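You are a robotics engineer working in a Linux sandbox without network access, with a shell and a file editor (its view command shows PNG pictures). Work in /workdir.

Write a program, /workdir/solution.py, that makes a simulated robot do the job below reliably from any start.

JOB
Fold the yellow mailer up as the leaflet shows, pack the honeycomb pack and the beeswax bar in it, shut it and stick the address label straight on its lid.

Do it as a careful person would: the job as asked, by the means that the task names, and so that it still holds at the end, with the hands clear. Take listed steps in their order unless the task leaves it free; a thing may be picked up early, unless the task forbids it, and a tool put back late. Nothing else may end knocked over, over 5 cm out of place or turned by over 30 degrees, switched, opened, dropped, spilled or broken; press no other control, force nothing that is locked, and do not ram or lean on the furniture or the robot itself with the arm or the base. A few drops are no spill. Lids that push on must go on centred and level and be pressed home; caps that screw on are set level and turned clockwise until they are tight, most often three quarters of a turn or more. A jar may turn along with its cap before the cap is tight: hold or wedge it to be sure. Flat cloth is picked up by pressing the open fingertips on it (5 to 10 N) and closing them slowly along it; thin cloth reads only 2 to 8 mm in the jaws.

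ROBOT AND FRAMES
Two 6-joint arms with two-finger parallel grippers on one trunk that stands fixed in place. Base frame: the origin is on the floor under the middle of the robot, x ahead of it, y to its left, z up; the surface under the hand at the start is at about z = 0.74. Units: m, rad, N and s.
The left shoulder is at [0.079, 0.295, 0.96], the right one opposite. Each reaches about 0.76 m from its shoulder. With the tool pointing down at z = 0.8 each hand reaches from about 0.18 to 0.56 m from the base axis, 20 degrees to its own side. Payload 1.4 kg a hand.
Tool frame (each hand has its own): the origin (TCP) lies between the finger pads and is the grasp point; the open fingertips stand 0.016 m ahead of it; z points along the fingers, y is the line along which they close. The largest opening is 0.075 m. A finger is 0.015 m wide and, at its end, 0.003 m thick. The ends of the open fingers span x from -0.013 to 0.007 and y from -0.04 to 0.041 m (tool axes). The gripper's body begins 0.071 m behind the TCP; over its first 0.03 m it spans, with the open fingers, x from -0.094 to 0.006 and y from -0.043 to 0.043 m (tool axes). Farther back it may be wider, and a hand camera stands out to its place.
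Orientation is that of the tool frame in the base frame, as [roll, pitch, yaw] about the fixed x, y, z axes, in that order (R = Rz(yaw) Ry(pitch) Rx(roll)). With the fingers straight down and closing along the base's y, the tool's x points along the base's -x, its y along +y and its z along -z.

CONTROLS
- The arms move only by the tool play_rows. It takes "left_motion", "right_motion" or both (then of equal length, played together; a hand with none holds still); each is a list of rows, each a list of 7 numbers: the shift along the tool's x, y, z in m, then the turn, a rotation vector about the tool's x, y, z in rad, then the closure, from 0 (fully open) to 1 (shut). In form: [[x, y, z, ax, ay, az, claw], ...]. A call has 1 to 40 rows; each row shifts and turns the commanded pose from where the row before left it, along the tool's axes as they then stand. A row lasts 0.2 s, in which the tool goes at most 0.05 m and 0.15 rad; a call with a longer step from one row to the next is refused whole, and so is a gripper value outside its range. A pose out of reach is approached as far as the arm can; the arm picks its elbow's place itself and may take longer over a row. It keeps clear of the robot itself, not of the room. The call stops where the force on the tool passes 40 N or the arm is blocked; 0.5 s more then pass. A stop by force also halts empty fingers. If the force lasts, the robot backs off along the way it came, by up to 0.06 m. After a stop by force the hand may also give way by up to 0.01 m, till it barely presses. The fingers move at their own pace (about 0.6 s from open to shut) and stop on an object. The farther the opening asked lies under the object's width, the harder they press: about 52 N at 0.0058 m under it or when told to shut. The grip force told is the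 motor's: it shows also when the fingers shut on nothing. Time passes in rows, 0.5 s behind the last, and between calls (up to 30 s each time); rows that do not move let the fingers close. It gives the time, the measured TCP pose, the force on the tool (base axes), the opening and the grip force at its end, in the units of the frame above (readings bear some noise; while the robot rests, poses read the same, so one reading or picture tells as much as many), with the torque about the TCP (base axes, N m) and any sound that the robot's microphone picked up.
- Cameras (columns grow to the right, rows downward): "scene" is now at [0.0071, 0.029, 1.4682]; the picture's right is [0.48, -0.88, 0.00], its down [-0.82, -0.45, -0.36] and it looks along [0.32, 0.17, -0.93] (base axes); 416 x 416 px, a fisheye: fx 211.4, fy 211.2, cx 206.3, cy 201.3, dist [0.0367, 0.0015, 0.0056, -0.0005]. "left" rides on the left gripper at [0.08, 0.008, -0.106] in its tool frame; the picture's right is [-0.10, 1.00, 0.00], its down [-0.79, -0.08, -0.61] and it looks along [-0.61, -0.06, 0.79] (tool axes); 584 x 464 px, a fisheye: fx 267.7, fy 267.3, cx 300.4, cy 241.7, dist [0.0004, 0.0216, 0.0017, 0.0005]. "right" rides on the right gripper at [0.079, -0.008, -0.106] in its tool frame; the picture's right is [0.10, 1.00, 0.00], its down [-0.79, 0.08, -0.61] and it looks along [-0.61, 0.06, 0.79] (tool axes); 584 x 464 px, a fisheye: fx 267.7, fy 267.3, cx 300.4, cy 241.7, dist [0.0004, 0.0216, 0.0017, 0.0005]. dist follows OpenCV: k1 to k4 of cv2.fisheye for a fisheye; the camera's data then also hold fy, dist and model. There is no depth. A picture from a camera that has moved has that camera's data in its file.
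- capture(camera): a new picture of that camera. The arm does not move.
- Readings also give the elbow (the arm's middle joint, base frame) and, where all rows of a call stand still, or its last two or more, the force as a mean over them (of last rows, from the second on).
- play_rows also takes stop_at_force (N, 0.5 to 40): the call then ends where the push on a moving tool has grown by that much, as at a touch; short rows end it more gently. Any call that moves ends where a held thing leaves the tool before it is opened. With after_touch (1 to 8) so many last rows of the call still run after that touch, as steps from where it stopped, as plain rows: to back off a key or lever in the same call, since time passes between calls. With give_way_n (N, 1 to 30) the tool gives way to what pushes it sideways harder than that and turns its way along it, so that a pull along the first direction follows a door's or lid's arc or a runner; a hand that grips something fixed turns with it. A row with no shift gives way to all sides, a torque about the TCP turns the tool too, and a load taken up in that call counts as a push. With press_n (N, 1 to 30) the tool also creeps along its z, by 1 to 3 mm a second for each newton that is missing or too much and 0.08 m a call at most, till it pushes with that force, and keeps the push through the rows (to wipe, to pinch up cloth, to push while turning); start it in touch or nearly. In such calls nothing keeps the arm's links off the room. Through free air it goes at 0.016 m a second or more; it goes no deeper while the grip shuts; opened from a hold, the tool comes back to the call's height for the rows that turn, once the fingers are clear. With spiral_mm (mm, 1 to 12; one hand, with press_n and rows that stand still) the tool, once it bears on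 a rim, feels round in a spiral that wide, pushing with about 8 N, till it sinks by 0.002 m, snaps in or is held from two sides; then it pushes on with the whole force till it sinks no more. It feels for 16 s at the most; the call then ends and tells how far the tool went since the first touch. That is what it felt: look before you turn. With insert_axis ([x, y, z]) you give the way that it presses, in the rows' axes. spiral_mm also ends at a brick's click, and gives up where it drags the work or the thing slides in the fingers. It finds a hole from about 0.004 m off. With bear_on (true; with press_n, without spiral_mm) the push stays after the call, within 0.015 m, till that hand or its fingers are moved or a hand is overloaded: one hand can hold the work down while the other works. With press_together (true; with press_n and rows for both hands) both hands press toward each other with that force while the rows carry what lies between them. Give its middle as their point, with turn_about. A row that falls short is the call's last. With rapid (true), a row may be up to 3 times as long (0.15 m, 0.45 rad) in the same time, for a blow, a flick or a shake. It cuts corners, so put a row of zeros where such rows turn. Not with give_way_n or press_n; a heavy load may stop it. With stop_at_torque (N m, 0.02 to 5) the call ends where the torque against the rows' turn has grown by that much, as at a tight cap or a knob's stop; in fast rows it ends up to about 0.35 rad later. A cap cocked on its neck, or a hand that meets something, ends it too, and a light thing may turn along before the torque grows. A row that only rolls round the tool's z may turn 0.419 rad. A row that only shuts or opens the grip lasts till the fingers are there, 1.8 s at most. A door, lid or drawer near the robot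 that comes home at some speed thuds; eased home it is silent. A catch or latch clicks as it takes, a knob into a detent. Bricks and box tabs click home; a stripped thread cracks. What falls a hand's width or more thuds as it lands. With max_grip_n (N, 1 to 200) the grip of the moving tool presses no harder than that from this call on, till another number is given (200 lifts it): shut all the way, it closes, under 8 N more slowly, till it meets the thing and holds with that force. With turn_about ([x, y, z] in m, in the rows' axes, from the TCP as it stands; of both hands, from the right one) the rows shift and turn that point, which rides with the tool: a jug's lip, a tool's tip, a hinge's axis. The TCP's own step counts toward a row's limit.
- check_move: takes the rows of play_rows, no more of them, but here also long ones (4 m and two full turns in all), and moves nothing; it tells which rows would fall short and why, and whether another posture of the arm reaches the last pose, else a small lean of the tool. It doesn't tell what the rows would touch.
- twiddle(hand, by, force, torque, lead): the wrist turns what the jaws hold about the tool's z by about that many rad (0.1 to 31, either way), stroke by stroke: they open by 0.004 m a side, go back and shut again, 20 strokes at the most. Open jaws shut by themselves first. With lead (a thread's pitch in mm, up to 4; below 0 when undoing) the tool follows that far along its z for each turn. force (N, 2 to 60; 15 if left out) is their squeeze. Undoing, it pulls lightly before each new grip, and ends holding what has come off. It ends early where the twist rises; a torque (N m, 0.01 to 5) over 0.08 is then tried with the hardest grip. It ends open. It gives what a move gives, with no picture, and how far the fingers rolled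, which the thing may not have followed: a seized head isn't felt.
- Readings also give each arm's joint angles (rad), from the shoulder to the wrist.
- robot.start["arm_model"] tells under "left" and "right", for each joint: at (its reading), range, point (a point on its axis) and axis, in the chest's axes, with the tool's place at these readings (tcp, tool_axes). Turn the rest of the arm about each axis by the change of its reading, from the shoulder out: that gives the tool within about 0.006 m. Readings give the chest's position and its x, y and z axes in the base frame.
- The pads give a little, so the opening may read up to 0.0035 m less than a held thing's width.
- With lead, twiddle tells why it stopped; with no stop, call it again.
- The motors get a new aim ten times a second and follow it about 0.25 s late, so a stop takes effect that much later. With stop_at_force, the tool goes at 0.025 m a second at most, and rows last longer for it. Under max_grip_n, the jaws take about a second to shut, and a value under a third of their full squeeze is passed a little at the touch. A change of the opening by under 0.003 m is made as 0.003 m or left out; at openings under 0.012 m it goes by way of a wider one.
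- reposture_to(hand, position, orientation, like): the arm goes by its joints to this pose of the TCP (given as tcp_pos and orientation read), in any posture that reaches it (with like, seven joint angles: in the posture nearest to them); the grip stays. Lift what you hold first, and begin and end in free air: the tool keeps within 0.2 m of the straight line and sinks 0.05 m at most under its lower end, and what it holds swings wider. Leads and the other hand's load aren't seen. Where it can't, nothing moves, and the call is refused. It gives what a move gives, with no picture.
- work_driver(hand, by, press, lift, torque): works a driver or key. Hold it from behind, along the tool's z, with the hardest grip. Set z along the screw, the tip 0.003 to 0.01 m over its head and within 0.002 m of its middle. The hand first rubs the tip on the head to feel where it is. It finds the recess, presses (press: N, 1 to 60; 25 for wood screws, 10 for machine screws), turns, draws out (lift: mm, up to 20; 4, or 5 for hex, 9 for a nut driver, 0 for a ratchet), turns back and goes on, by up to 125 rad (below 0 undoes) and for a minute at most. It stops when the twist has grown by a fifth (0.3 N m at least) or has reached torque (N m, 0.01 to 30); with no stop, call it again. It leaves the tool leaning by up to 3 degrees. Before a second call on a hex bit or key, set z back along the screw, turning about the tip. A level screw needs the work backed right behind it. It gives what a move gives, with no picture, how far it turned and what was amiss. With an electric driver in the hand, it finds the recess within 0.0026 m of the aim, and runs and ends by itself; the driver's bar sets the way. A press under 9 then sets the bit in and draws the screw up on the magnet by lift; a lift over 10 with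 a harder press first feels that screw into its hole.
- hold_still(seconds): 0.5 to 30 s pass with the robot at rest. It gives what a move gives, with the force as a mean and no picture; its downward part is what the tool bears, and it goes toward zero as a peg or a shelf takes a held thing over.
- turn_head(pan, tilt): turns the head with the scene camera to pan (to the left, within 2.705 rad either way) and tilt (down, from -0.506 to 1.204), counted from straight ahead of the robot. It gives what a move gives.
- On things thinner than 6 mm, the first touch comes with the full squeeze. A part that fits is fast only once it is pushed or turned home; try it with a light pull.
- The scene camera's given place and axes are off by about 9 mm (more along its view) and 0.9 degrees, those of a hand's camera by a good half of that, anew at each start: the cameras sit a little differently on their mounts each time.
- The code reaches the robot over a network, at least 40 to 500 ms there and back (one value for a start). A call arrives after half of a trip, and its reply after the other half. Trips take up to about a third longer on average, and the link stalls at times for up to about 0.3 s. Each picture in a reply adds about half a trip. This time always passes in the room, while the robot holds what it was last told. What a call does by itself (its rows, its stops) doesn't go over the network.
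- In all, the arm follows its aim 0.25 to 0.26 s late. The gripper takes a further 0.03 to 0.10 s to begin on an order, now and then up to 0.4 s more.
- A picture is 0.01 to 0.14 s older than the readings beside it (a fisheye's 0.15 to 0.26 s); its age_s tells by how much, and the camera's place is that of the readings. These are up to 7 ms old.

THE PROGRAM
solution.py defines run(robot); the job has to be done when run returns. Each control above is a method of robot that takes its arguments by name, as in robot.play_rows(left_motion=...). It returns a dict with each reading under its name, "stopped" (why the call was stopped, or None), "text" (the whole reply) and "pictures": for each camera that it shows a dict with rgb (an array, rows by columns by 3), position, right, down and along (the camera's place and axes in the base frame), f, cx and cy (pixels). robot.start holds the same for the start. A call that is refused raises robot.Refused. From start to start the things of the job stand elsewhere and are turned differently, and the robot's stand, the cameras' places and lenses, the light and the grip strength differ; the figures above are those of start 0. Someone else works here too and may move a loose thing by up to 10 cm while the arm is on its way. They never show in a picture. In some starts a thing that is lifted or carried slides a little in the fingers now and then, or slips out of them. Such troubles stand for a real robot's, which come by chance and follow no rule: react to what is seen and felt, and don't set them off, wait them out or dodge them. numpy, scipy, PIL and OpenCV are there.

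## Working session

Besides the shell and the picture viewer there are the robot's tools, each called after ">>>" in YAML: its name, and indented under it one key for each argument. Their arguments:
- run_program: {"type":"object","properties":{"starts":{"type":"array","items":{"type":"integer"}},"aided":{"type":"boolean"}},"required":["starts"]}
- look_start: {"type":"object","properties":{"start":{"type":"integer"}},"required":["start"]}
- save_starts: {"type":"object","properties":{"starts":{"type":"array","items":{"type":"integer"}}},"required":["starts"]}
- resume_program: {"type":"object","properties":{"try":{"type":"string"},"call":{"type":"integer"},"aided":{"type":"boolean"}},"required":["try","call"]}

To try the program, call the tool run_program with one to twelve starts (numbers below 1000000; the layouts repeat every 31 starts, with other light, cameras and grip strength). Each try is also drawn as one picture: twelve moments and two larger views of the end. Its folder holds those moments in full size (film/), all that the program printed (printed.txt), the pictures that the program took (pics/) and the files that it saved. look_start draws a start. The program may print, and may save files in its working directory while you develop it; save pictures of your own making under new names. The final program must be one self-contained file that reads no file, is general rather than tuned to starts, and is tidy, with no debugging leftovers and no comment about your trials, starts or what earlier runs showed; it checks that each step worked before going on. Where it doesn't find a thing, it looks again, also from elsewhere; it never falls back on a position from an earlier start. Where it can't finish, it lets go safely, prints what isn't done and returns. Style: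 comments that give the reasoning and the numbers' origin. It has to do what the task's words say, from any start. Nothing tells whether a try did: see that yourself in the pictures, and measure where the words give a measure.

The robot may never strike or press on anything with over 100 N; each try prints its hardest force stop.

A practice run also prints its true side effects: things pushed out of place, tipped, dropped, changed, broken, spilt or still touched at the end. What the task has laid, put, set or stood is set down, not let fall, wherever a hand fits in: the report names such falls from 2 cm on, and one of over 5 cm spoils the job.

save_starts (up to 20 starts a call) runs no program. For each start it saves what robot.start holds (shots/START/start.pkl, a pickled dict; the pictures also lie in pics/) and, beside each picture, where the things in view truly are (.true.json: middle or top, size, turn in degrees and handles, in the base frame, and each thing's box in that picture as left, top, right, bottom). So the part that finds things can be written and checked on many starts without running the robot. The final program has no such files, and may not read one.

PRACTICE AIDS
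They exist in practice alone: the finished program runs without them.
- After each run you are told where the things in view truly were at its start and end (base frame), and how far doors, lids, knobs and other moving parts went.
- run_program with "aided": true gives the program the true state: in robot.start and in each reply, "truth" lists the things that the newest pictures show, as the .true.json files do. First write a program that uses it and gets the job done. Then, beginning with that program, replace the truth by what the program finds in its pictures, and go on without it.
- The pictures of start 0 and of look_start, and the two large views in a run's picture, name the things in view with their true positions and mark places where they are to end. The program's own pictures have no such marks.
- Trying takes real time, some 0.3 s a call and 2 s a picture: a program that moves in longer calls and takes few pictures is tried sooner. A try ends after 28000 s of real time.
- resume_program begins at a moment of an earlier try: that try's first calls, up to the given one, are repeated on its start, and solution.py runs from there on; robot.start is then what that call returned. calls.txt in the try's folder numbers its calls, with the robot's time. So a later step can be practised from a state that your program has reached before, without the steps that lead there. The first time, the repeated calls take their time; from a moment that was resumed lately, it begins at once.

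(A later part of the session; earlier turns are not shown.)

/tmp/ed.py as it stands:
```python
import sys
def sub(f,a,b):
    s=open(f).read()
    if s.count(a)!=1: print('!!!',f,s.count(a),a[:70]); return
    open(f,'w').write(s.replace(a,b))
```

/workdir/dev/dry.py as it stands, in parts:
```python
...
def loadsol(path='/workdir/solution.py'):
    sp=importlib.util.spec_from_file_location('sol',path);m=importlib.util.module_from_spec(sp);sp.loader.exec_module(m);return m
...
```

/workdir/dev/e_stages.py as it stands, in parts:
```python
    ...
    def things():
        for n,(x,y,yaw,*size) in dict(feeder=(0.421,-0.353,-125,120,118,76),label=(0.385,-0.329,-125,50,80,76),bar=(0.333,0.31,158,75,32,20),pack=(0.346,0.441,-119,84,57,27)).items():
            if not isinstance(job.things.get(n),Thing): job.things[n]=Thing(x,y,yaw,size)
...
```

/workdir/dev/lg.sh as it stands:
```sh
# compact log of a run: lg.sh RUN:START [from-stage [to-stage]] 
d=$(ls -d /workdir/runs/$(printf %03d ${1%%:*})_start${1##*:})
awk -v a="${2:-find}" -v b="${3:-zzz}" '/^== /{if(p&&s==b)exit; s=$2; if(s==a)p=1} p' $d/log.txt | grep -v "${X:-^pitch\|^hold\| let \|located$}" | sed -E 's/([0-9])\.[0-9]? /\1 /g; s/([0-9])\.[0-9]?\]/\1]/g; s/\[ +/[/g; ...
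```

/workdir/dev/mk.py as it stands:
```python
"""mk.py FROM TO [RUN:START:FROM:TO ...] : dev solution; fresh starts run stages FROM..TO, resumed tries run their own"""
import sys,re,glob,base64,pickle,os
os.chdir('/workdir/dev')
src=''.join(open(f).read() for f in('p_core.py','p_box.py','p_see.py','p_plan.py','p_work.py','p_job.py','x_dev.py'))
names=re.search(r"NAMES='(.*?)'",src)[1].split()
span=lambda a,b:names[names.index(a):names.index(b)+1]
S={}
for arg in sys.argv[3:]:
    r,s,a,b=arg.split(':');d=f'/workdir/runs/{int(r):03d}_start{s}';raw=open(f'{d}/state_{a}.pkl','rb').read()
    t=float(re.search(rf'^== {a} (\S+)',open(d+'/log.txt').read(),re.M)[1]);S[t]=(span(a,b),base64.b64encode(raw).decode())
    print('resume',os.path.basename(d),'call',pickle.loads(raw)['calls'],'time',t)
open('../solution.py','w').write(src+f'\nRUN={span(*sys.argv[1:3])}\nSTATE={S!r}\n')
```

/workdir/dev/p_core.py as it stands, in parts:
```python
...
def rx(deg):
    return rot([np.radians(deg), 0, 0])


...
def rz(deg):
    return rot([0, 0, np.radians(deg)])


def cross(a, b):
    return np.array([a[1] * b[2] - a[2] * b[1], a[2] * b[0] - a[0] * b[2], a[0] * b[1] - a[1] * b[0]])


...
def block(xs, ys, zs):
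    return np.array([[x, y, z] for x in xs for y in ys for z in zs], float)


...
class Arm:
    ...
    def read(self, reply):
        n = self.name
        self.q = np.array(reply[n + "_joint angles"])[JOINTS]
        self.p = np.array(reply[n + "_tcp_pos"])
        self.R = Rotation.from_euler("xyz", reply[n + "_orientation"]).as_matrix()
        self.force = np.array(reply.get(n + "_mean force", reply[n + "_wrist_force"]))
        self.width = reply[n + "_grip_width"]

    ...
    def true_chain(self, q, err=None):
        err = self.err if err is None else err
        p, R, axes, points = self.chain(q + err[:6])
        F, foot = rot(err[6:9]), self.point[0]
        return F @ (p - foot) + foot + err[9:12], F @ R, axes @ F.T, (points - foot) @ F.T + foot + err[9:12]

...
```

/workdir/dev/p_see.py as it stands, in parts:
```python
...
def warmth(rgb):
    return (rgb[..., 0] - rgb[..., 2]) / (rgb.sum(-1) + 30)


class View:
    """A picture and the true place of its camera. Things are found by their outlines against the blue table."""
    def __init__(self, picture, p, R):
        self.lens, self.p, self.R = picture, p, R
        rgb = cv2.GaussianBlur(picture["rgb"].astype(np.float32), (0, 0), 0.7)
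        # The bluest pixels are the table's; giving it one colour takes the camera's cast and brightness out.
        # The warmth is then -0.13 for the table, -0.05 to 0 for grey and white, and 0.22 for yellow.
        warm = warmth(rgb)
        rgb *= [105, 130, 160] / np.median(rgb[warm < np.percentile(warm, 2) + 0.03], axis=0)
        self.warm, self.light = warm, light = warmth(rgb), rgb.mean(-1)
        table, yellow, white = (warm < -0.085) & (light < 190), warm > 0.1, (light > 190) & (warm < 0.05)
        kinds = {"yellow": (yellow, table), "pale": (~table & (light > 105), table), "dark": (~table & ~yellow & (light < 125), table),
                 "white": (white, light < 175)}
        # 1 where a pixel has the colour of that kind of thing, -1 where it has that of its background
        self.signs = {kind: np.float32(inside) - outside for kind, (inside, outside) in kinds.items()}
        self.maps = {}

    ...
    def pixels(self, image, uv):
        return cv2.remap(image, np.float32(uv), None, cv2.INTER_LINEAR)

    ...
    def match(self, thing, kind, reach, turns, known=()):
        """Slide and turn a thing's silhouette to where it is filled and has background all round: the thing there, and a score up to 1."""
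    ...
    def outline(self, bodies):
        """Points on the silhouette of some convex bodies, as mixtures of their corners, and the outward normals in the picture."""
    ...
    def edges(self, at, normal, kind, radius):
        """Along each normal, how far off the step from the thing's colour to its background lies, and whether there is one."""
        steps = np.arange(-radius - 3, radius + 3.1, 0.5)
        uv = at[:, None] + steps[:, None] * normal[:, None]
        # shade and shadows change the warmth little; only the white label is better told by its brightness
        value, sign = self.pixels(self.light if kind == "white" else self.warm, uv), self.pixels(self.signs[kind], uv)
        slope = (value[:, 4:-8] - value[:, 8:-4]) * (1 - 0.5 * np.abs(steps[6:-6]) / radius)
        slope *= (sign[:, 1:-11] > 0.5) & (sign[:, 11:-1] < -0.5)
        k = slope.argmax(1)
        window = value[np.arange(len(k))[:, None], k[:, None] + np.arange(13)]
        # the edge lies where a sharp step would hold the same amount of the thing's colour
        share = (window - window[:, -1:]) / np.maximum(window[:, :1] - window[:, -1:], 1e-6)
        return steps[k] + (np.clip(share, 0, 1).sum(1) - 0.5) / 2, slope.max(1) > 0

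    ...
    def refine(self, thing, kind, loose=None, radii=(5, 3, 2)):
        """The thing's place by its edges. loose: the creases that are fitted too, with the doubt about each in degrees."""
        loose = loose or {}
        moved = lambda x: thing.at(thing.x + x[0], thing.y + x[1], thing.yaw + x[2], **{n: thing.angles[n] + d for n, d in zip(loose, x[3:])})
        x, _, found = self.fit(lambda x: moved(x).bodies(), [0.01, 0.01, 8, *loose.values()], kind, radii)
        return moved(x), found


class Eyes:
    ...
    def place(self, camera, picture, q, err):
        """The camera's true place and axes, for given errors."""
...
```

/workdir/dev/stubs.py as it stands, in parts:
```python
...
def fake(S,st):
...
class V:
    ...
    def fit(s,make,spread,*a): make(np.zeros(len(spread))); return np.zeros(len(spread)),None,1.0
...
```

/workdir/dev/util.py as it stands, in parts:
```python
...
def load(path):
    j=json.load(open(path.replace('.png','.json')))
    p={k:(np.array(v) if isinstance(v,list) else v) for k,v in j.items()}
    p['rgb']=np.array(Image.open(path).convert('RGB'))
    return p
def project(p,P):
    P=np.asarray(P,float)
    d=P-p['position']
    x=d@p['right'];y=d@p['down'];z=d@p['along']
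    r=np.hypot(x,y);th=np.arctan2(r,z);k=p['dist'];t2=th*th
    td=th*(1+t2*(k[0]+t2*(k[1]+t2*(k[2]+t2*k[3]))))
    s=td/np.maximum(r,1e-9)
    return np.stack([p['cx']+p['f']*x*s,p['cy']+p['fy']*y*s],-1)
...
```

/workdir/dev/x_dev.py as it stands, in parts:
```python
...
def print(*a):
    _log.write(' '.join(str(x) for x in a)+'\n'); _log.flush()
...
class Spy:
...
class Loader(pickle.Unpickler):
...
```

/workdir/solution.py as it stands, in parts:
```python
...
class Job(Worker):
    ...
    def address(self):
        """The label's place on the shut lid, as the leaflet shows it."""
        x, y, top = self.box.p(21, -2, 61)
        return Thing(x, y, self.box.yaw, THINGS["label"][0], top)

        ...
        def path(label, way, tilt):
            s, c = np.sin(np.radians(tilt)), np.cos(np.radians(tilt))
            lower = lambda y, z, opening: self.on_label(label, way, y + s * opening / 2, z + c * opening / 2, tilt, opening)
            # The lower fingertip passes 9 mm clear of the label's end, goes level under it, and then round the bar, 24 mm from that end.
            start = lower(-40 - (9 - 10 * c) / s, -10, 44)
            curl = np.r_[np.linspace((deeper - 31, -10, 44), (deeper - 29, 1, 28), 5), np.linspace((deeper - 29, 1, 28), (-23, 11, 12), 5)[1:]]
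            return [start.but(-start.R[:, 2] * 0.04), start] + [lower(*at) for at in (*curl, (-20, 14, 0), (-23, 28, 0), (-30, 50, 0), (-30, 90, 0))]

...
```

```bash
cd /workdir/dev; for s in 15 20 29 26; do ./lg.sh 63:$s front front | grep "folded\|farther\|done\|more\|press r"; done; ./lg.sh 63:21 bring | head -40
```

```text
111 press r:[60 20 -3] lag[0 -1 -2] F[-2 4 14] w0 g44 M(-5,4,-0)
112 more r:[60 19 -5] lag[0 -2 -4] F[-3 3 18] w0 g44 M(-5,4,-0)
117 folded l:[-63 -20 27] lag[-1 -0 3] F[-2 -5 14] M(1,2,-2) front=141 Lfe=-10 Rfe=-10
118 farther l:[-62 -18 25] lag[-0 -0 3] F[-2 -5 12] M(1,2,-2) front=145 Lfe=-22 Rfe=-22
119 farther l:[-62 -17 23] lag[-0 -0 4] F[-2 -4 13] M(1,2,-2) front=147 Lfe=-28 Rfe=-28
120 farther l:[-62 -17 22] lag[-0 -0 5] F[-0 -2 15] M(1,2,-2) front=149 Lfe=-34 Rfe=-34
126 done front=90 Lfe=-25 Rfe=-25
154 press r:[60 19 -7] lag[0 -2 -4] F[-1 2 18] w0 g40 M(-4,4,0)
159 folded l:[-62 -15 29] lag[-0 4 5] F[-1 -6 12] M(-0,4,-3) front=141 Lfe=-11 Rfe=-11
160 farther l:[-62 -14 27] lag[-0 4 5] F[-1 -3 13] M(-0,4,-3) front=145 Lfe=-22 Rfe=-22
161 farther l:[-62 -12 24] lag[-0 4 4] F[-1 -5 15] M(-0,4,-3) front=148 Lfe=-30 Rfe=-30
167 done front=88 Lfe=-18 Rfe=-18
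115 press r:[62 22 -0] lag[2 0 -1] F[0 2 22]
120 folded l:[-62 -24 25] lag[-0 -4 1] F[-2 -6 9] M(-1,3,-2) front=137 Lfe=-4 Lo=0 Rfe=-4
121 farther l:[-62 -23 24] lag[-0 -4 2] F[-3 -7 9] w30 g1 M(-1,3,-2) front=139 Lfe=-9 Rfe=-9
122 farther l:[-62 -22 22] lag[-0 -5 3] F[-2 -2 12] M(-1,3,-2) front=141 Lfe=-13 Rfe=-13
123 farther l:[-62 -22 20] lag[-0 -5 3] F[-4 -4 15] M(-1,3,-2) front=144 Lfe=-19 Rfe=-19
129 done front=86 Lfe=-10 Rfe=-10
107 press r:[38 21 -4] lag[-1 -0 -2] F[-1 2 19] w0 g40
112 folded l:[-63 -19 27] lag[-1 -0 3] F[-1 -4 14] front=143 Lfe=-16 Rfe=-16
113 farther l:[-63 -18 25] lag[-1 -0 3] F[-0 -3 14] front=146 Lfe=-25 Rfe=-25
114 farther l:[-63 -17 22] lag[-1 -0 3] F[-2 -4 16] front=149 Lfe=-33 Rfe=-33
120 done front=90 Lfe=-24 Rfe=-24
== bring 70 44 108
grip (0, 1) (0, -1)
 spot left pack (486,281,89) score0.91 found0.70 err(0.5,-0.2,-0.5)
26 taken l:[-368 -17 10] lag[1 1 3] F[0 -0 1] w56 g22
27 carrying l:[-368 -19 21] lag[1 0 -1] F[-0 4 -3] w56 g23
28 carrying l:[-411 -43 21] lag[0 2 -0] F[1 -6 -0] w56 g22
30 down l:[-411 -44 10] lag[0 1 3] F[1 -4 6] w56 g22
grip (0, -1) (0, -1)
 spot left bar (274,105,41) score0.85 found0.63 err(-3.2,-1.0,0.1)
35 taken l:[-154 -191 8] lag[2 0 1] F[-0 -0 0] w29 g26
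36 carrying l:[-154 -191 21] lag[1 0 -0] F[0 2 -3] w29 g26
37 carrying l:[-414 -170 20] lag[-1 0 -1] F[-1 1 -1] w29 g26
39 down l:[-413 -170 10] lag[-1 0 3] F[0 -2 6] w29 g26
45 dragged l:[-199 -21 0] lag[-2 -2 -2] F[1 2 7] w0 g41 r:[35 -64 1] lag[-7 22 -1] F[1 -2 0] w0 g41 M(20,-7,-6)
 look (373,-25,-96) err(0.9,1.1,0.0) found0.76 moved(20,-7,-6)
 look (367,-11,-94) err(1.5,1.0,0.1) found0.76 moved(6,-13,-4)
 look (372,-7,-92) err(1.0,0.7,0.2) found0.75 moved(2,-8,-2)
 look (372,-10,-91) err(1.1,0.9,0.1) found0.93 moved(5,-8,-1)
55 dragged l:[-203 38 0] lag[-5 6 -2] F[1 -2 6] w0 g41 r:[28 -73 -0] lag[0 13 -2] F[2 -4 3] w0 g41 M(-3,3,-0)
 look (383,-1,-90) err(1.2,0.2,0.0) found0.80 moved(-4,3,-0)
 look (366,-10,-90) err(-0.2,2.9,0.0) found0.80 moved(5,-14,0)
 look (385,-1,-92) err(1.2,0.5,0.1) found0.81 moved(-4,5,-2)
 look (368,-9,-89) err(0.7,1.1,0.0) found0.94 moved(4,-12,1)
65 dragged l:[-141 -12 0] lag[-4 14 -2] F[2 2 3] w0 g40 r:[88 107 0] lag[-0 13 -2] F[1 -7 6] w0 g41 M(-1,9,2)
 look (389,-4,-88) err(1.1,0.3,0.1) found0.66 moved(-1,9,2)
 look (359,-4,-90) err(1.7,4.4,0.5) found0.69 moved(-1,-21,0)
 look (359,-5,-90) err(0.6,0.2,-0.1) found0.93 moved(-1,-4,-0)
73 dragged l:[-135 -8 0] lag[-0 17 -1] F[-0 0 1] w0 g40 r:[93 109 0] lag[3 15 -2] F[1 -6 5] w0 g40 M(-0,6,1)
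 look (386,-5,-89) err(1.0,0.2,0.1) found0.65 moved(-0,6,1)
 look (361,-2,-90) err(1.4,1.4,0.1) found0.68 moved(-3,-19,-0)
 look (364,-3,-91) err(1.3,0.4,0.5) found0.92 moved(-0,1,-1)
81 dragged l:[-105 106 1] lag[-0 12 -1] F[-1 -7 4] w0 g41 r:[124 -13 -0] lag[4 12 -2] F[-0 0 5] w0 g41 M(-2,8,-2)
 look (388,-3,-92) err(0.9,-0.1,0.1) found0.69 moved(-2,8,-2)
 look (364,-6,-90) err(0.3,3.7,-0.3) found0.65 moved(1,-16,0)
 look (386,-3,-90) err(1.0,0.4,-0.0) found0.69 moved(-2,6,-0)
 look (365,-4,-91) err(1.4,0.8,-0.3) found0.92 moved(-1,-15,-1)
91 dragged l:[-106 104 0] lag[-1 10 -1] F[-0 -5 6] w0 g41 r:[123 -12 -0] lag[3 13 -2] F[2 -5 4] w0 g41 M(-2,6,-2)
 look (386,-3,-92) err(0.8,0.5,0.0) found0.69 moved(-2,6,-2)
 look (366,-6,-90) err(0.5,0.6,0.0) found0.65 moved(1,-14,0)
 look (389,-3,-91) err(0.7,-0.5,0.0) found0.70 moved(-2,9,-1)
```

```bash
cd /workdir/dev; for s in 4 17 24; do ./lg.sh 63:$s turn | grep -v MOVED | head -18; done; grep -h "held" ../runs/063*/log.txt
```

```text
== turn 1060 446 1459
350 turned l:[-98 1 19] lag[3 1 -0] F[-3 1 -0] w0 g40 r:[99 0 23] lag[-2 0 3] F[2 -6 -0] M(1,-2,-2)
 look (389,68,-50) err(1.8,-0.3,0.0) found0.82 moved(1,-2,-2) Rt90/81 Ri90/98
353 done M(-2,0,-0)
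== label 1085 454 1501
 look (389,68,-50) err(1.9,-0.4,-0.1) found0.85 moved(-2,0,-0) Rt90/81 Ri90/98
 spot scene feeder (456,-402,107) score0.65 found0.89 err(-0.4,4.0,-0.4)
 spot scene label (413,-417,107) score0.85 found1.00 err(-2.6,2.3,-0.7)
peel -1 45
 spot right label (415,-421,287) score0.86 found1.00 err(-1.3,-1.6,-0.1)
358 shut r:[383 -314 88] lag[1 -1 -0] F[-2 -1 0] w0 g51 M(-2,0,0)
359 peeled r:[381 -324 163] lag[3 -2 -1] F[-0 1 -1] w0 g51 M(-2,0,0)
 held [0 57 9 1] found0.50 [406 53 859] ([0.4098, 0.056, 0.853], -49.6, 45)
362 laid r:[23 -19 72] lag[2 -1 1] F[0 0 2] w0 g51 M(-2,0,0)
365 touch l:[26 24 58] lag[5 2 5] F[-2 0 6]
366 press l:[23 25 54] lag[2 3 -2] F[1 -0 13]
368 back r:[23 -57 74] lag[2 -2 -1] F[0 2 -1]
372 touch l:[28 10 57] lag[7 2 4] F[-1 -0 3]
== turn 1296 528 1868
411 turned l:[-99 0 21] lag[2 0 1] F[-1 2 -3] w0 g43 r:[99 -0 24] lag[-2 -0 4] F[0 -6 1] w0 g44
 look (389,69,-48) err(1.2,1.1,-0.9) found0.85 moved(0,-1,-0) Rt90/81 Ri90/98
414 done M(-1,-1,1)
== label 1323 536 1906
 look (389,69,-48) err(1.3,1.2,-0.8) found0.90 moved(-1,-1,1) Rt90/81 Ri90/98
 spot scene feeder (528,-302,116) score0.67 found0.89 err(-3.5,4.8,-2.0)
 spot scene label (486,-325,117) score0.84 found1.00 err(-7.0,2.7,-0.7)
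peel -1 45
 spot right label (492,-330,298) score0.87 found1.00 err(-1.8,-2.8,-0.5)
419 shut r:[363 -209 88] lag[1 -1 -1] F[1 -0 0]
420 peeled r:[361 -218 165] lag[2 -0 0] F[1 0 -1]
 held [0 63 10 -0] found0.53 [411 58 856] ([0.4134, 0.0584, 0.852], -49.9, 45)
423 laid r:[22 -24 72] lag[1 -0 1] F[0 0 1]
426 touch l:[22 22 57] lag[1 0 4] F[-2 0 6] w0 g45
427 press l:[18 20 54] lag[-2 -2 -2] F[0 0 14] w0 g45
429 back r:[22 -62 75] lag[1 -2 0] F[0 2 -0]
433 touch l:[24 10 57] lag[3 2 4] F[-0 0 4] w0 g45
== turn 999 460 1424
360 turned l:[-101 -0 15] lag[0 -0 -4] F[-2 3 -4] r:[99 3 21] lag[-2 3 1] F[1 -7 1] M(1,-3,1)
 look (388,68,-47) err(2.1,1.7,-0.5) found0.90 moved(0,-3,1)
363 done M(-2,-2,1)
== label 1023 468 1466
 look (388,68,-47) err(2.2,1.5,-0.6) found0.90 moved(-2,-2,1)
 spot scene feeder (552,-280,119) score0.66 found0.89 err(-2.1,2.8,-0.2)
 spot scene label (512,-302,118) score0.83 found1.00 err(-4.9,1.4,-1.0)
peel -1 45
 spot right label (514,-305,299) score0.84 found1.00 err(-2.8,-1.1,-0.3)
368 shut r:[349 -182 86] lag[-3 -1 -2] F[0 -0 0] w0 g50 M(-2,-2,1)
369 peeled r:[349 -189 164] lag[-0 0 -1] F[0 -0 -2] w0 g50 M(-2,-2,1)
 held [0 64 -0 4] found0.68 [412 59 853] ([0.4141, 0.0578, 0.853], -47.7, 45)
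372 laid r:[21 -24 72] lag[0 1 1] F[-0 0 2] w0 g50 M(-2,-2,1)
375 touch l:[32 24 59] lag[11 2 6] F[-0 0 6] M(-2,-2,0)
376 press l:[25 22 56] lag[4 0 -2] F[1 0 14] M(-2,-2,0)
378 back r:[20 -61 74] lag[-0 -0 -0] F[-0 2 -3] M(-2,-2,0)
382 touch l:[33 11 58] lag[12 3 5] F[0 0 6] M(-1,-2,0)
  held [ 0.  63.4 10.1 -0.1] found0.53 [411.2  58.5 856.9] ([0.4134, 0.0584, 0.852], -49.9, 45)
  held [ 0.  59.6  6.9  1.4] found0.57 [406.7  53.9 858.2] ([0.4098, 0.0571, 0.853], -47.5, 44)
  held [ 0.  66.3 -0.5  3.8] found0.71 [415.3  57.7 852.5] ([0.4162, 0.0578, 0.852], -48.4, 44)
  held [ 0.  64.2 -0.3  4.7] found0.68 [412.8  59.2 853.1] ([0.4141, 0.0578, 0.853], -47.7, 45)
  held [ 0.  66.2 -1.2  4. ] found0.63 [413.6  60.6 850.6] ([0.4166, 0.0569, 0.852], -49.7, 45)
  held [ 0.  64.  -0.7  4.6] found0.71 [411.5  58.6 856. ] ([0.4124, 0.058, 0.855], -49.4, 45)
  held [ 0.  65.4 -0.2  4.2] found0.73 [409.7  57.  849.3] ([0.409, 0.0579, 0.85], -47.9, 45)
  held [ 0.  57.4  9.9  1.3] found0.50 [406.5  53.7 859.9] ([0.4098, 0.056, 0.853], -49.6, 45)
  held [ 0.  68.1 -1.   4.1] found0.77 [414.4  60.5 852.9] ([0.4159, 0.0595, 0.853], -50.9, 45)
```

```bash
cd /workdir/dev; python3 - <<'E'
import glob
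from PIL import Image
import numpy as np
ims=[]
for s in (4,17,18,24,29,6):
    f=sorted(glob.glob(f'/workdir/runs/063_start{s}/pics/*_left.png'))[-1]
    ims.append(np.array(Image.open(f).convert('RGB').crop((150,20,450,280)).resize((480,416),Image.BICUBIC)))
Image.fromarray(np.vstack([np.hstack(ims[:3]),np.hstack(ims[3:])])).save('/workdir/v.png')
E
```

```text
(no output)
```

View /workdir/v.png

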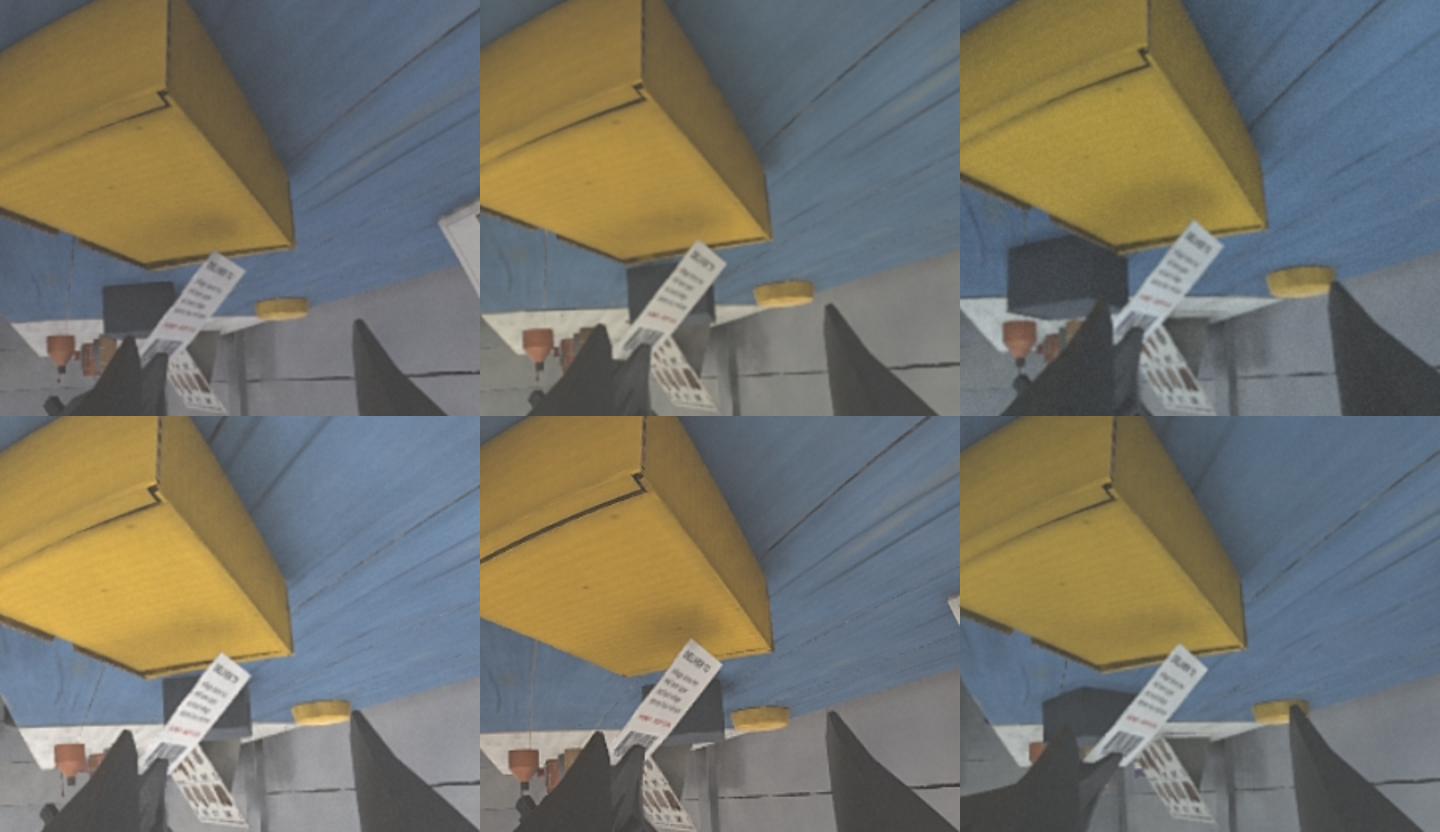

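```bash
cd /workdir/dev; cat > t_held.py <<'E'
from stubs import *
from util import load
import glob,cv2,re
from PIL import Image
S=loadsol();np.set_printoptions(precision=1,suppress=True)
def case(r,st):
    d=f'/workdir/runs/{int(r):03d}_start{st}';f=fake(S,st)
    raw=pickle.load(open(f'{d}/state_label.pkl','rb'));L=S.Loader(io.BytesIO(zlib.decompress(raw['data'])));L.robot=S.Spy(f);D=L.load();job=D['job']
    rec=pickle.load(open(d+'/rec.pkl','rb'))['rec'];log=open(d+'/log.txt').read().split('== label')[1]
    k=int(re.search(r'(\d+) laid',log)[1])-1
    pic=load(sorted(glob.glob(d+'/pics/*_left.png'))[-1])
    v=S.View(pic,*job.eyes.place('left',pic,rec[k]['q']['left'],job.arms['left'].err))
    p,R=job.arms['right'].true_chain(rec[k]['q']['right'])[:2];tip=p+R@S.TIP
    def sheet(x):
        normal = R[:, 1] * np.sign(R[2, 1])
        corners = S.block((-25, 25), (x[1] - 80, x[1]), (0, 0.2)) @ (S.rz(x[2]) @ S.rx(-x[3])).T + [x[0], 0, 0]
        return [tip + corners @ [S.cross(R[:, 2], normal), R[:, 2], normal] / 1000]
    return v,sheet,job
CASES=[(63,s) for s in(4,17,18,24,29,6,20,26,28)]+[(62,s) for s in (0,2,5,12,13,14,30)]
if __name__=='__main__':
    ims=[]
    for c in CASES[:6]:
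        v,sheet,job=case(*c);held=np.array([0,66,0,4.])
        x,H,fo=v.fit(lambda x:sheet(held+x),[4,5,8,8],'white',(25,15,8,4,2))
        mid=v.project(sheet(held)[0].mean(0)).astype(int)
        print(c,held+x,round(fo,2),np.sqrt(np.diag(np.linalg.inv(H))),'light',np.percentile(v.light[mid[1]-8:mid[1]+8,mid[0]-8:mid[0]+8],[50,90]))
        im=v.lens['rgb'].copy();im[v.signs['white']>0.5]=(255,255,255);im[v.signs['white']==0]=(0,200,0)
        im=cv2.resize(im,None,fx=4,fy=4,interpolation=cv2.INTER_NEAREST)
        for h,col in((held,(255,0,0)),(held+x,(0,0,255))):
            for a in v.outline(sheet(h))[1]: cv2.circle(im,tuple(np.int32(((a+.5)*4-.5)*16)),24,col,-1,cv2.LINE_AA,4)
        ims.append(im[mid[1]*4-200:mid[1]*4+200,mid[0]*4-200:mid[0]*4+200])
    Image.fromarray(np.vstack([np.hstack(ims[:3]),np.hstack(ims[3:])])).save('/workdir/v.png')
E
python3 t_held.py
```

```text
(63, 4) [-1.7 58.4 10.7  0.9] 0.55 [1.5 2.7 3.7 1.7] light [192.5 202.8]
(63, 17) [-3.1 64.5 12.8 -1.5] 0.52 [1.5 2.  2.6 1.3] light [204.2 214.3]
(63, 18) [ 0.7 64.   3.2  3.3] 0.55 [1.  1.3 5.5 2.6] light [209.4 220.5]
(63, 24) [-0.  64.2 -0.4  4.8] 0.67 [1.1 0.4 1.3 0.9] light [212.1 222.7]
(63, 29) [-1.8 65.4 -0.1  4.4] 0.74 [0.7 0.4 1.2 0.8] light [204.9 214.9]
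(63, 6) [ 1.1 68.1 -1.1  4.1] 0.77 [0.8 0.4 1.4 0.8] light [212.2 222.8]
```

View /workdir/v.png

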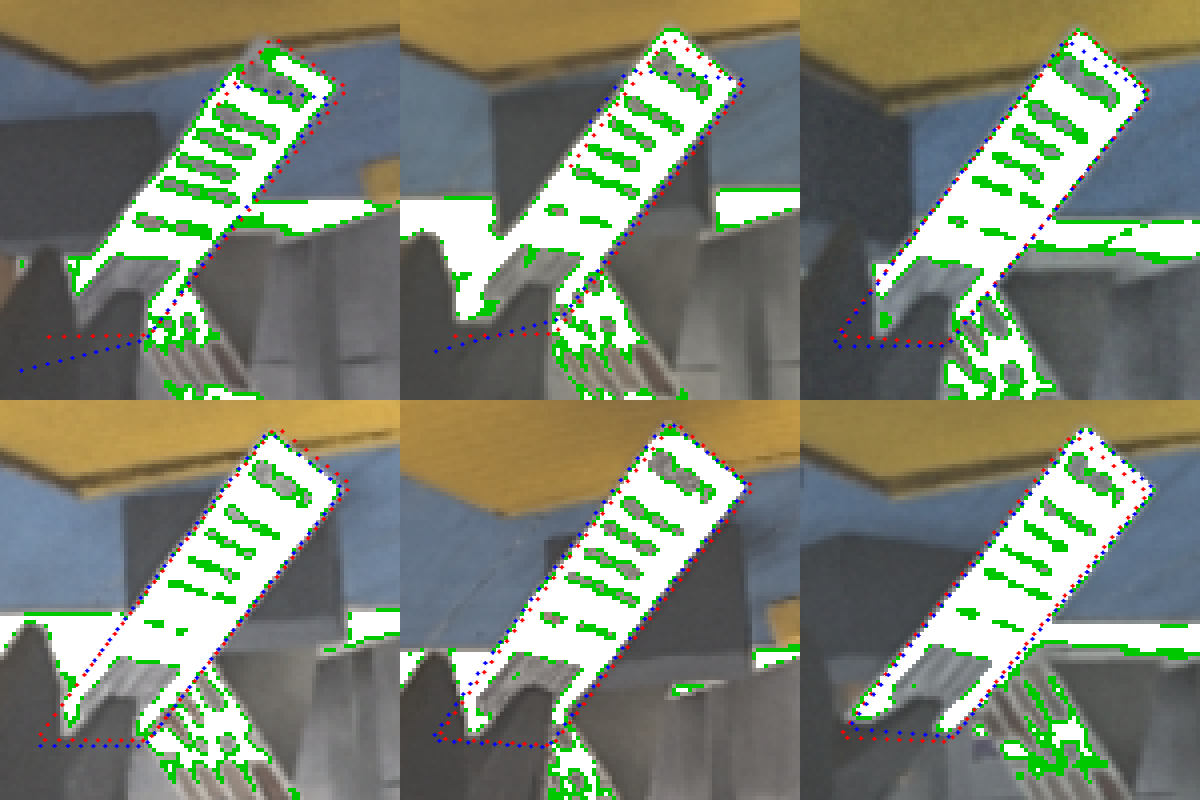

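```bash
cd /workdir/dev; cp ../solution.py /tmp/old_solution.py; python3 - <<'E'
import sys,re;sys.path.insert(0,'/tmp')
from ed import sub
P='p_see.py'
sub(P,'''        self.warm, self.light = warm, light = warmth(rgb), rgb.mean(-1)
        table, yellow, white = (warm < -0.085) & (light < 190), warm > 0.1, (light > 190) & (warm < 0.05)
        kinds = {"yellow": (yellow, table), "pale": (~table & (light > 105), table), "dark": (~table & ~yellow & (light < 125), table),
                 "white": (white, light < 175)}
''','''        warm, light = warmth(rgb), rgb.mean(-1)
        # Only white is bright in all three colours. A closing takes out the label's print, which would pass for its edge.
        self.warm, self.paper = warm, cv2.morphologyEx(rgb.min(-1), cv2.MORPH_CLOSE, cv2.getStructuringElement(cv2.MORPH_ELLIPSE, (7, 7)))
        table, yellow = (warm < -0.085) & (light < 190), warm > 0.1
        kinds = {"yellow": (yellow, table), "pale": (~table & (light > 105), table), "dark": (~table & ~yellow & (light < 125), table),
                 "white": (self.paper > 165, self.paper < 155)}
''')
sub(P,'self.pixels(self.light if kind','self.pixels(self.paper if kind')
E
python3 mk.py find label; cat > t_white.py <<'E'
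from t_held import *
import json
old={};exec(compile(open('/tmp/old_solution.py').read(),'old','exec'),old)
for c in CASES:
    v,sheet,job=case(*c);held=np.array([0,66,0,4.]);o=[]
    for radii in((25,15,8,4,2),(8,5,3,2)):
        x,H,fo=v.fit(lambda x:sheet(held+x),[4,5,8,8],'white',radii);o+=[held+x,round(fo,2)]
    d=f'/workdir/runs/{c[0]:03d}_start{c[1]}';lab=job.things['label'];log=open(d+'/log.txt').read().split('== label')[1]
    # scene before the peel, right camera, scene at the end: old against new
    sc=sorted(glob.glob(d+'/pics/*_scene.png'));rt=sorted(glob.glob(d+'/pics/*_right.png'))[-1];before=[f for f in sc if f<rt][-1]
    rec=pickle.load(open(d+'/rec.pkl','rb'))['rec'];k=int(re.search(r'(\d+) shut',log)[1])-4
    for f,cam,q,t,radii in((before,'scene',None,lab,(5,3,2)),(rt,'right',rec[k]['q']['right'],lab,(12,7,4,2)),(sc[-1],'scene',None,job.address(),(5,3,2))):
        pic=load(f);pl=job.eyes.place(cam,pic,q,job.eyes.head if q is None else job.arms['right'].err);r=[]
        for V in(old['View'],S.View):
            w=V(pic,*pl);a,_=w.match(t,'white',0.4 if f==before else 0.04,range(0,180,10));a,sc_=w.match(a,'white',0.04,range(-8,9,4));a,fo=w.refine(a,'white',radii=radii);r.append((a,sc_,fo))
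        (a,s0,f0),(b,s1,f1)=r;o.append(f"| {(b.x-a.x)*1e3:.1f} {(b.y-a.y)*1e3:.1f} {(b.yaw-a.yaw+90)%180-90:.1f} s{s0:.2f}>{s1:.2f} f{f0:.2f}>{f1:.2f}")
    print(c,*o)
E
python3 t_white.py
```

```text
(63, 4) [-2.4 64.6  0.5  5. ] 0.52 [-2.2 65.1  0.3  5. ] 0.58 | 0.2 0.2 0.2 s0.85>0.87 f1.00>1.00 | -0.0 -0.0 0.0 s0.86>0.92 f1.00>1.00 | -0.4 -0.5 0.2 s0.71>0.87 f1.00>1.00
(63, 17) [-4.8 67.2 -3.   5. ] 0.66 [-4.8 67.2 -3.   5. ] 0.66 | 0.4 0.4 -0.0 s0.84>0.86 f1.00>1.00 | -0.1 -0.0 -0.0 s0.87>0.96 f1.00>1.00 | -0.1 -0.1 0.0 s0.69>0.86 f1.00>1.00
(63, 18) [ 0.8 66.1  0.6  4.6] 0.66 [ 0.8 66.1  0.6  4.6] 0.66 | 0.3 0.3 -0.1 s0.82>0.88 f1.00>1.00 | -0.0 -0.0 -0.0 s0.87>0.94 f1.00>1.00 | -0.8 -0.4 0.1 s0.68>0.88 f1.00>1.00
(63, 24) [ 0.3 64.3 -0.9  5.3] 0.63 [ 0.3 64.3 -0.9  5.3] 0.63 | 0.3 0.3 0.4 s0.83>0.87 f1.00>1.00 | -0.1 -0.0 -0.0 s0.83>0.94 f1.00>1.00 | -0.2 -0.9 0.8 s0.69>0.88 f1.00>1.00
(63, 29) [-2.1 65.7  0.3  4.2] 0.73 [-2.  65.7 -0.1  4.4] 0.74 | 0.3 0.4 0.0 s0.84>0.87 f1.00>1.00 | -0.1 -0.0 -0.0 s0.85>0.91 f1.00>1.00 | 0.0 -0.1 -0.1 s0.73>0.88 f1.00>1.00
(63, 6) [-0.2 68.4 -1.7  3.6] 0.72 [-0.1 68.4 -1.7  3.6] 0.7 | 0.4 -0.3 0.0 s0.82>0.88 f1.00>1.00 | 0.0 -0.0 -0.0 s0.87>0.93 f0.99>1.00 | -0.1 -0.1 0.3 s0.73>0.87 f1.00>1.00
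(63, 20) [ 1.  65.9 -1.2  4.4] 0.62 [ 1.  65.9 -1.2  4.4] 0.62 | 0.6 -0.3 0.0 s0.84>0.87 f1.00>1.00 | -0.0 -0.0 -0.0 s0.85>0.94 f0.99>0.99 | -0.3 -0.7 1.1 s0.73>0.89 f1.00>1.00
(63, 26) [ 5.1 66.5 -1.7  4.3] 0.59 [ 5.1 66.5 -1.7  4.3] 0.59 | 0.1 -0.1 -0.2 s0.84>0.89 f1.00>1.00 | 0.0 -0.0 0.0 s0.86>0.91 f0.96>0.95 | -0.2 -0.5 0.1 s0.70>0.88 f1.00>1.00
(63, 28) [-2.8 64.3 -1.2  4.7] 0.73 [-2.7 64.3 -1.2  4.7] 0.73 | 0.8 -0.1 -0.1 s0.82>0.87 f1.00>1.00 | 0.0 -0.0 -0.0 s0.84>0.95 f1.00>1.00 | -0.2 -0.5 0.2 s0.65>0.87 f1.00>1.00
(62, 0) [-7.7 58.9 -0.6  4.4] 0.77 [-8.  59.  -0.6  4.2] 0.77 | 0.5 -0.3 -0.1 s0.85>0.88 f1.00>1.00 | -0.0 -0.0 -0.0 s0.88>0.95 f0.99>1.00 | -0.1 -0.3 -0.3 s0.75>0.89 f1.00>1.00
(62, 2) [-1.6 62.5 -1.2  4.2] 0.85 [-1.6 62.5 -1.2  4.2] 0.85 | 0.9 0.3 -0.3 s0.81>0.86 f1.00>1.00 | 0.0 -0.0 -0.0 s0.85>0.93 f0.99>1.00 | -1.1 -0.0 0.1 s0.73>0.89 f0.95>1.00
(62, 5) [-2.3 66.2 -0.9  5.2] 0.89 [-2.3 66.2 -0.9  5.2] 0.89 | 0.7 -0.1 0.1 s0.83>0.86 f1.00>1.00 | 0.0 -0.0 -0.0 s0.86>0.93 f0.92>0.97 | -0.9 0.0 -0.2 s0.78>0.89 f1.00>1.00
(62, 12) [ 2.7 69.7 -1.2  4.3] 0.93 [ 2.7 69.7 -1.2  4.3] 0.93 | 0.4 0.3 -0.0 s0.85>0.87 f1.00>1.00 | 0.0 0.0 -0.0 s0.82>0.89 f0.94>0.94 | -0.5 0.1 -0.1 s0.72>0.88 f1.00>1.00
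(62, 13) [ 3.3 67.7  0.4  4. ] 0.85 [ 3.3 67.7  0.4  4. ] 0.85 | 0.5 0.2 0.1 s0.85>0.86 f1.00>1.00 | 0.0 -0.0 -0.0 s0.85>0.91 f0.98>0.98 | -0.7 -0.1 -0.1 s0.68>0.88 f1.00>1.00
(62, 14) [-1.8 63.7  0.7  4.4] 0.83 [-1.8 63.7  0.7  4.4] 0.83 | 0.7 0.3 -0.2 s0.81>0.83 f1.00>1.00 | 0.0 -0.0 -0.0 s0.83>0.91 f0.98>0.97 | -0.4 -0.0 -0.2 s0.71>0.87 f1.00>1.00
(62, 30) [ 6.6 66.5 -0.2  4. ] 0.86 [ 6.6 66.5 -0.2  4. ] 0.86 | 0.8 -0.2 -0.2 s0.81>0.86 f1.00>1.00 | -0.0 -0.0 -0.0 s0.85>0.88 f0.81>0.82 | -1.5 0.2 -1.1 s0.71>0.86 f0.95>1.00
```

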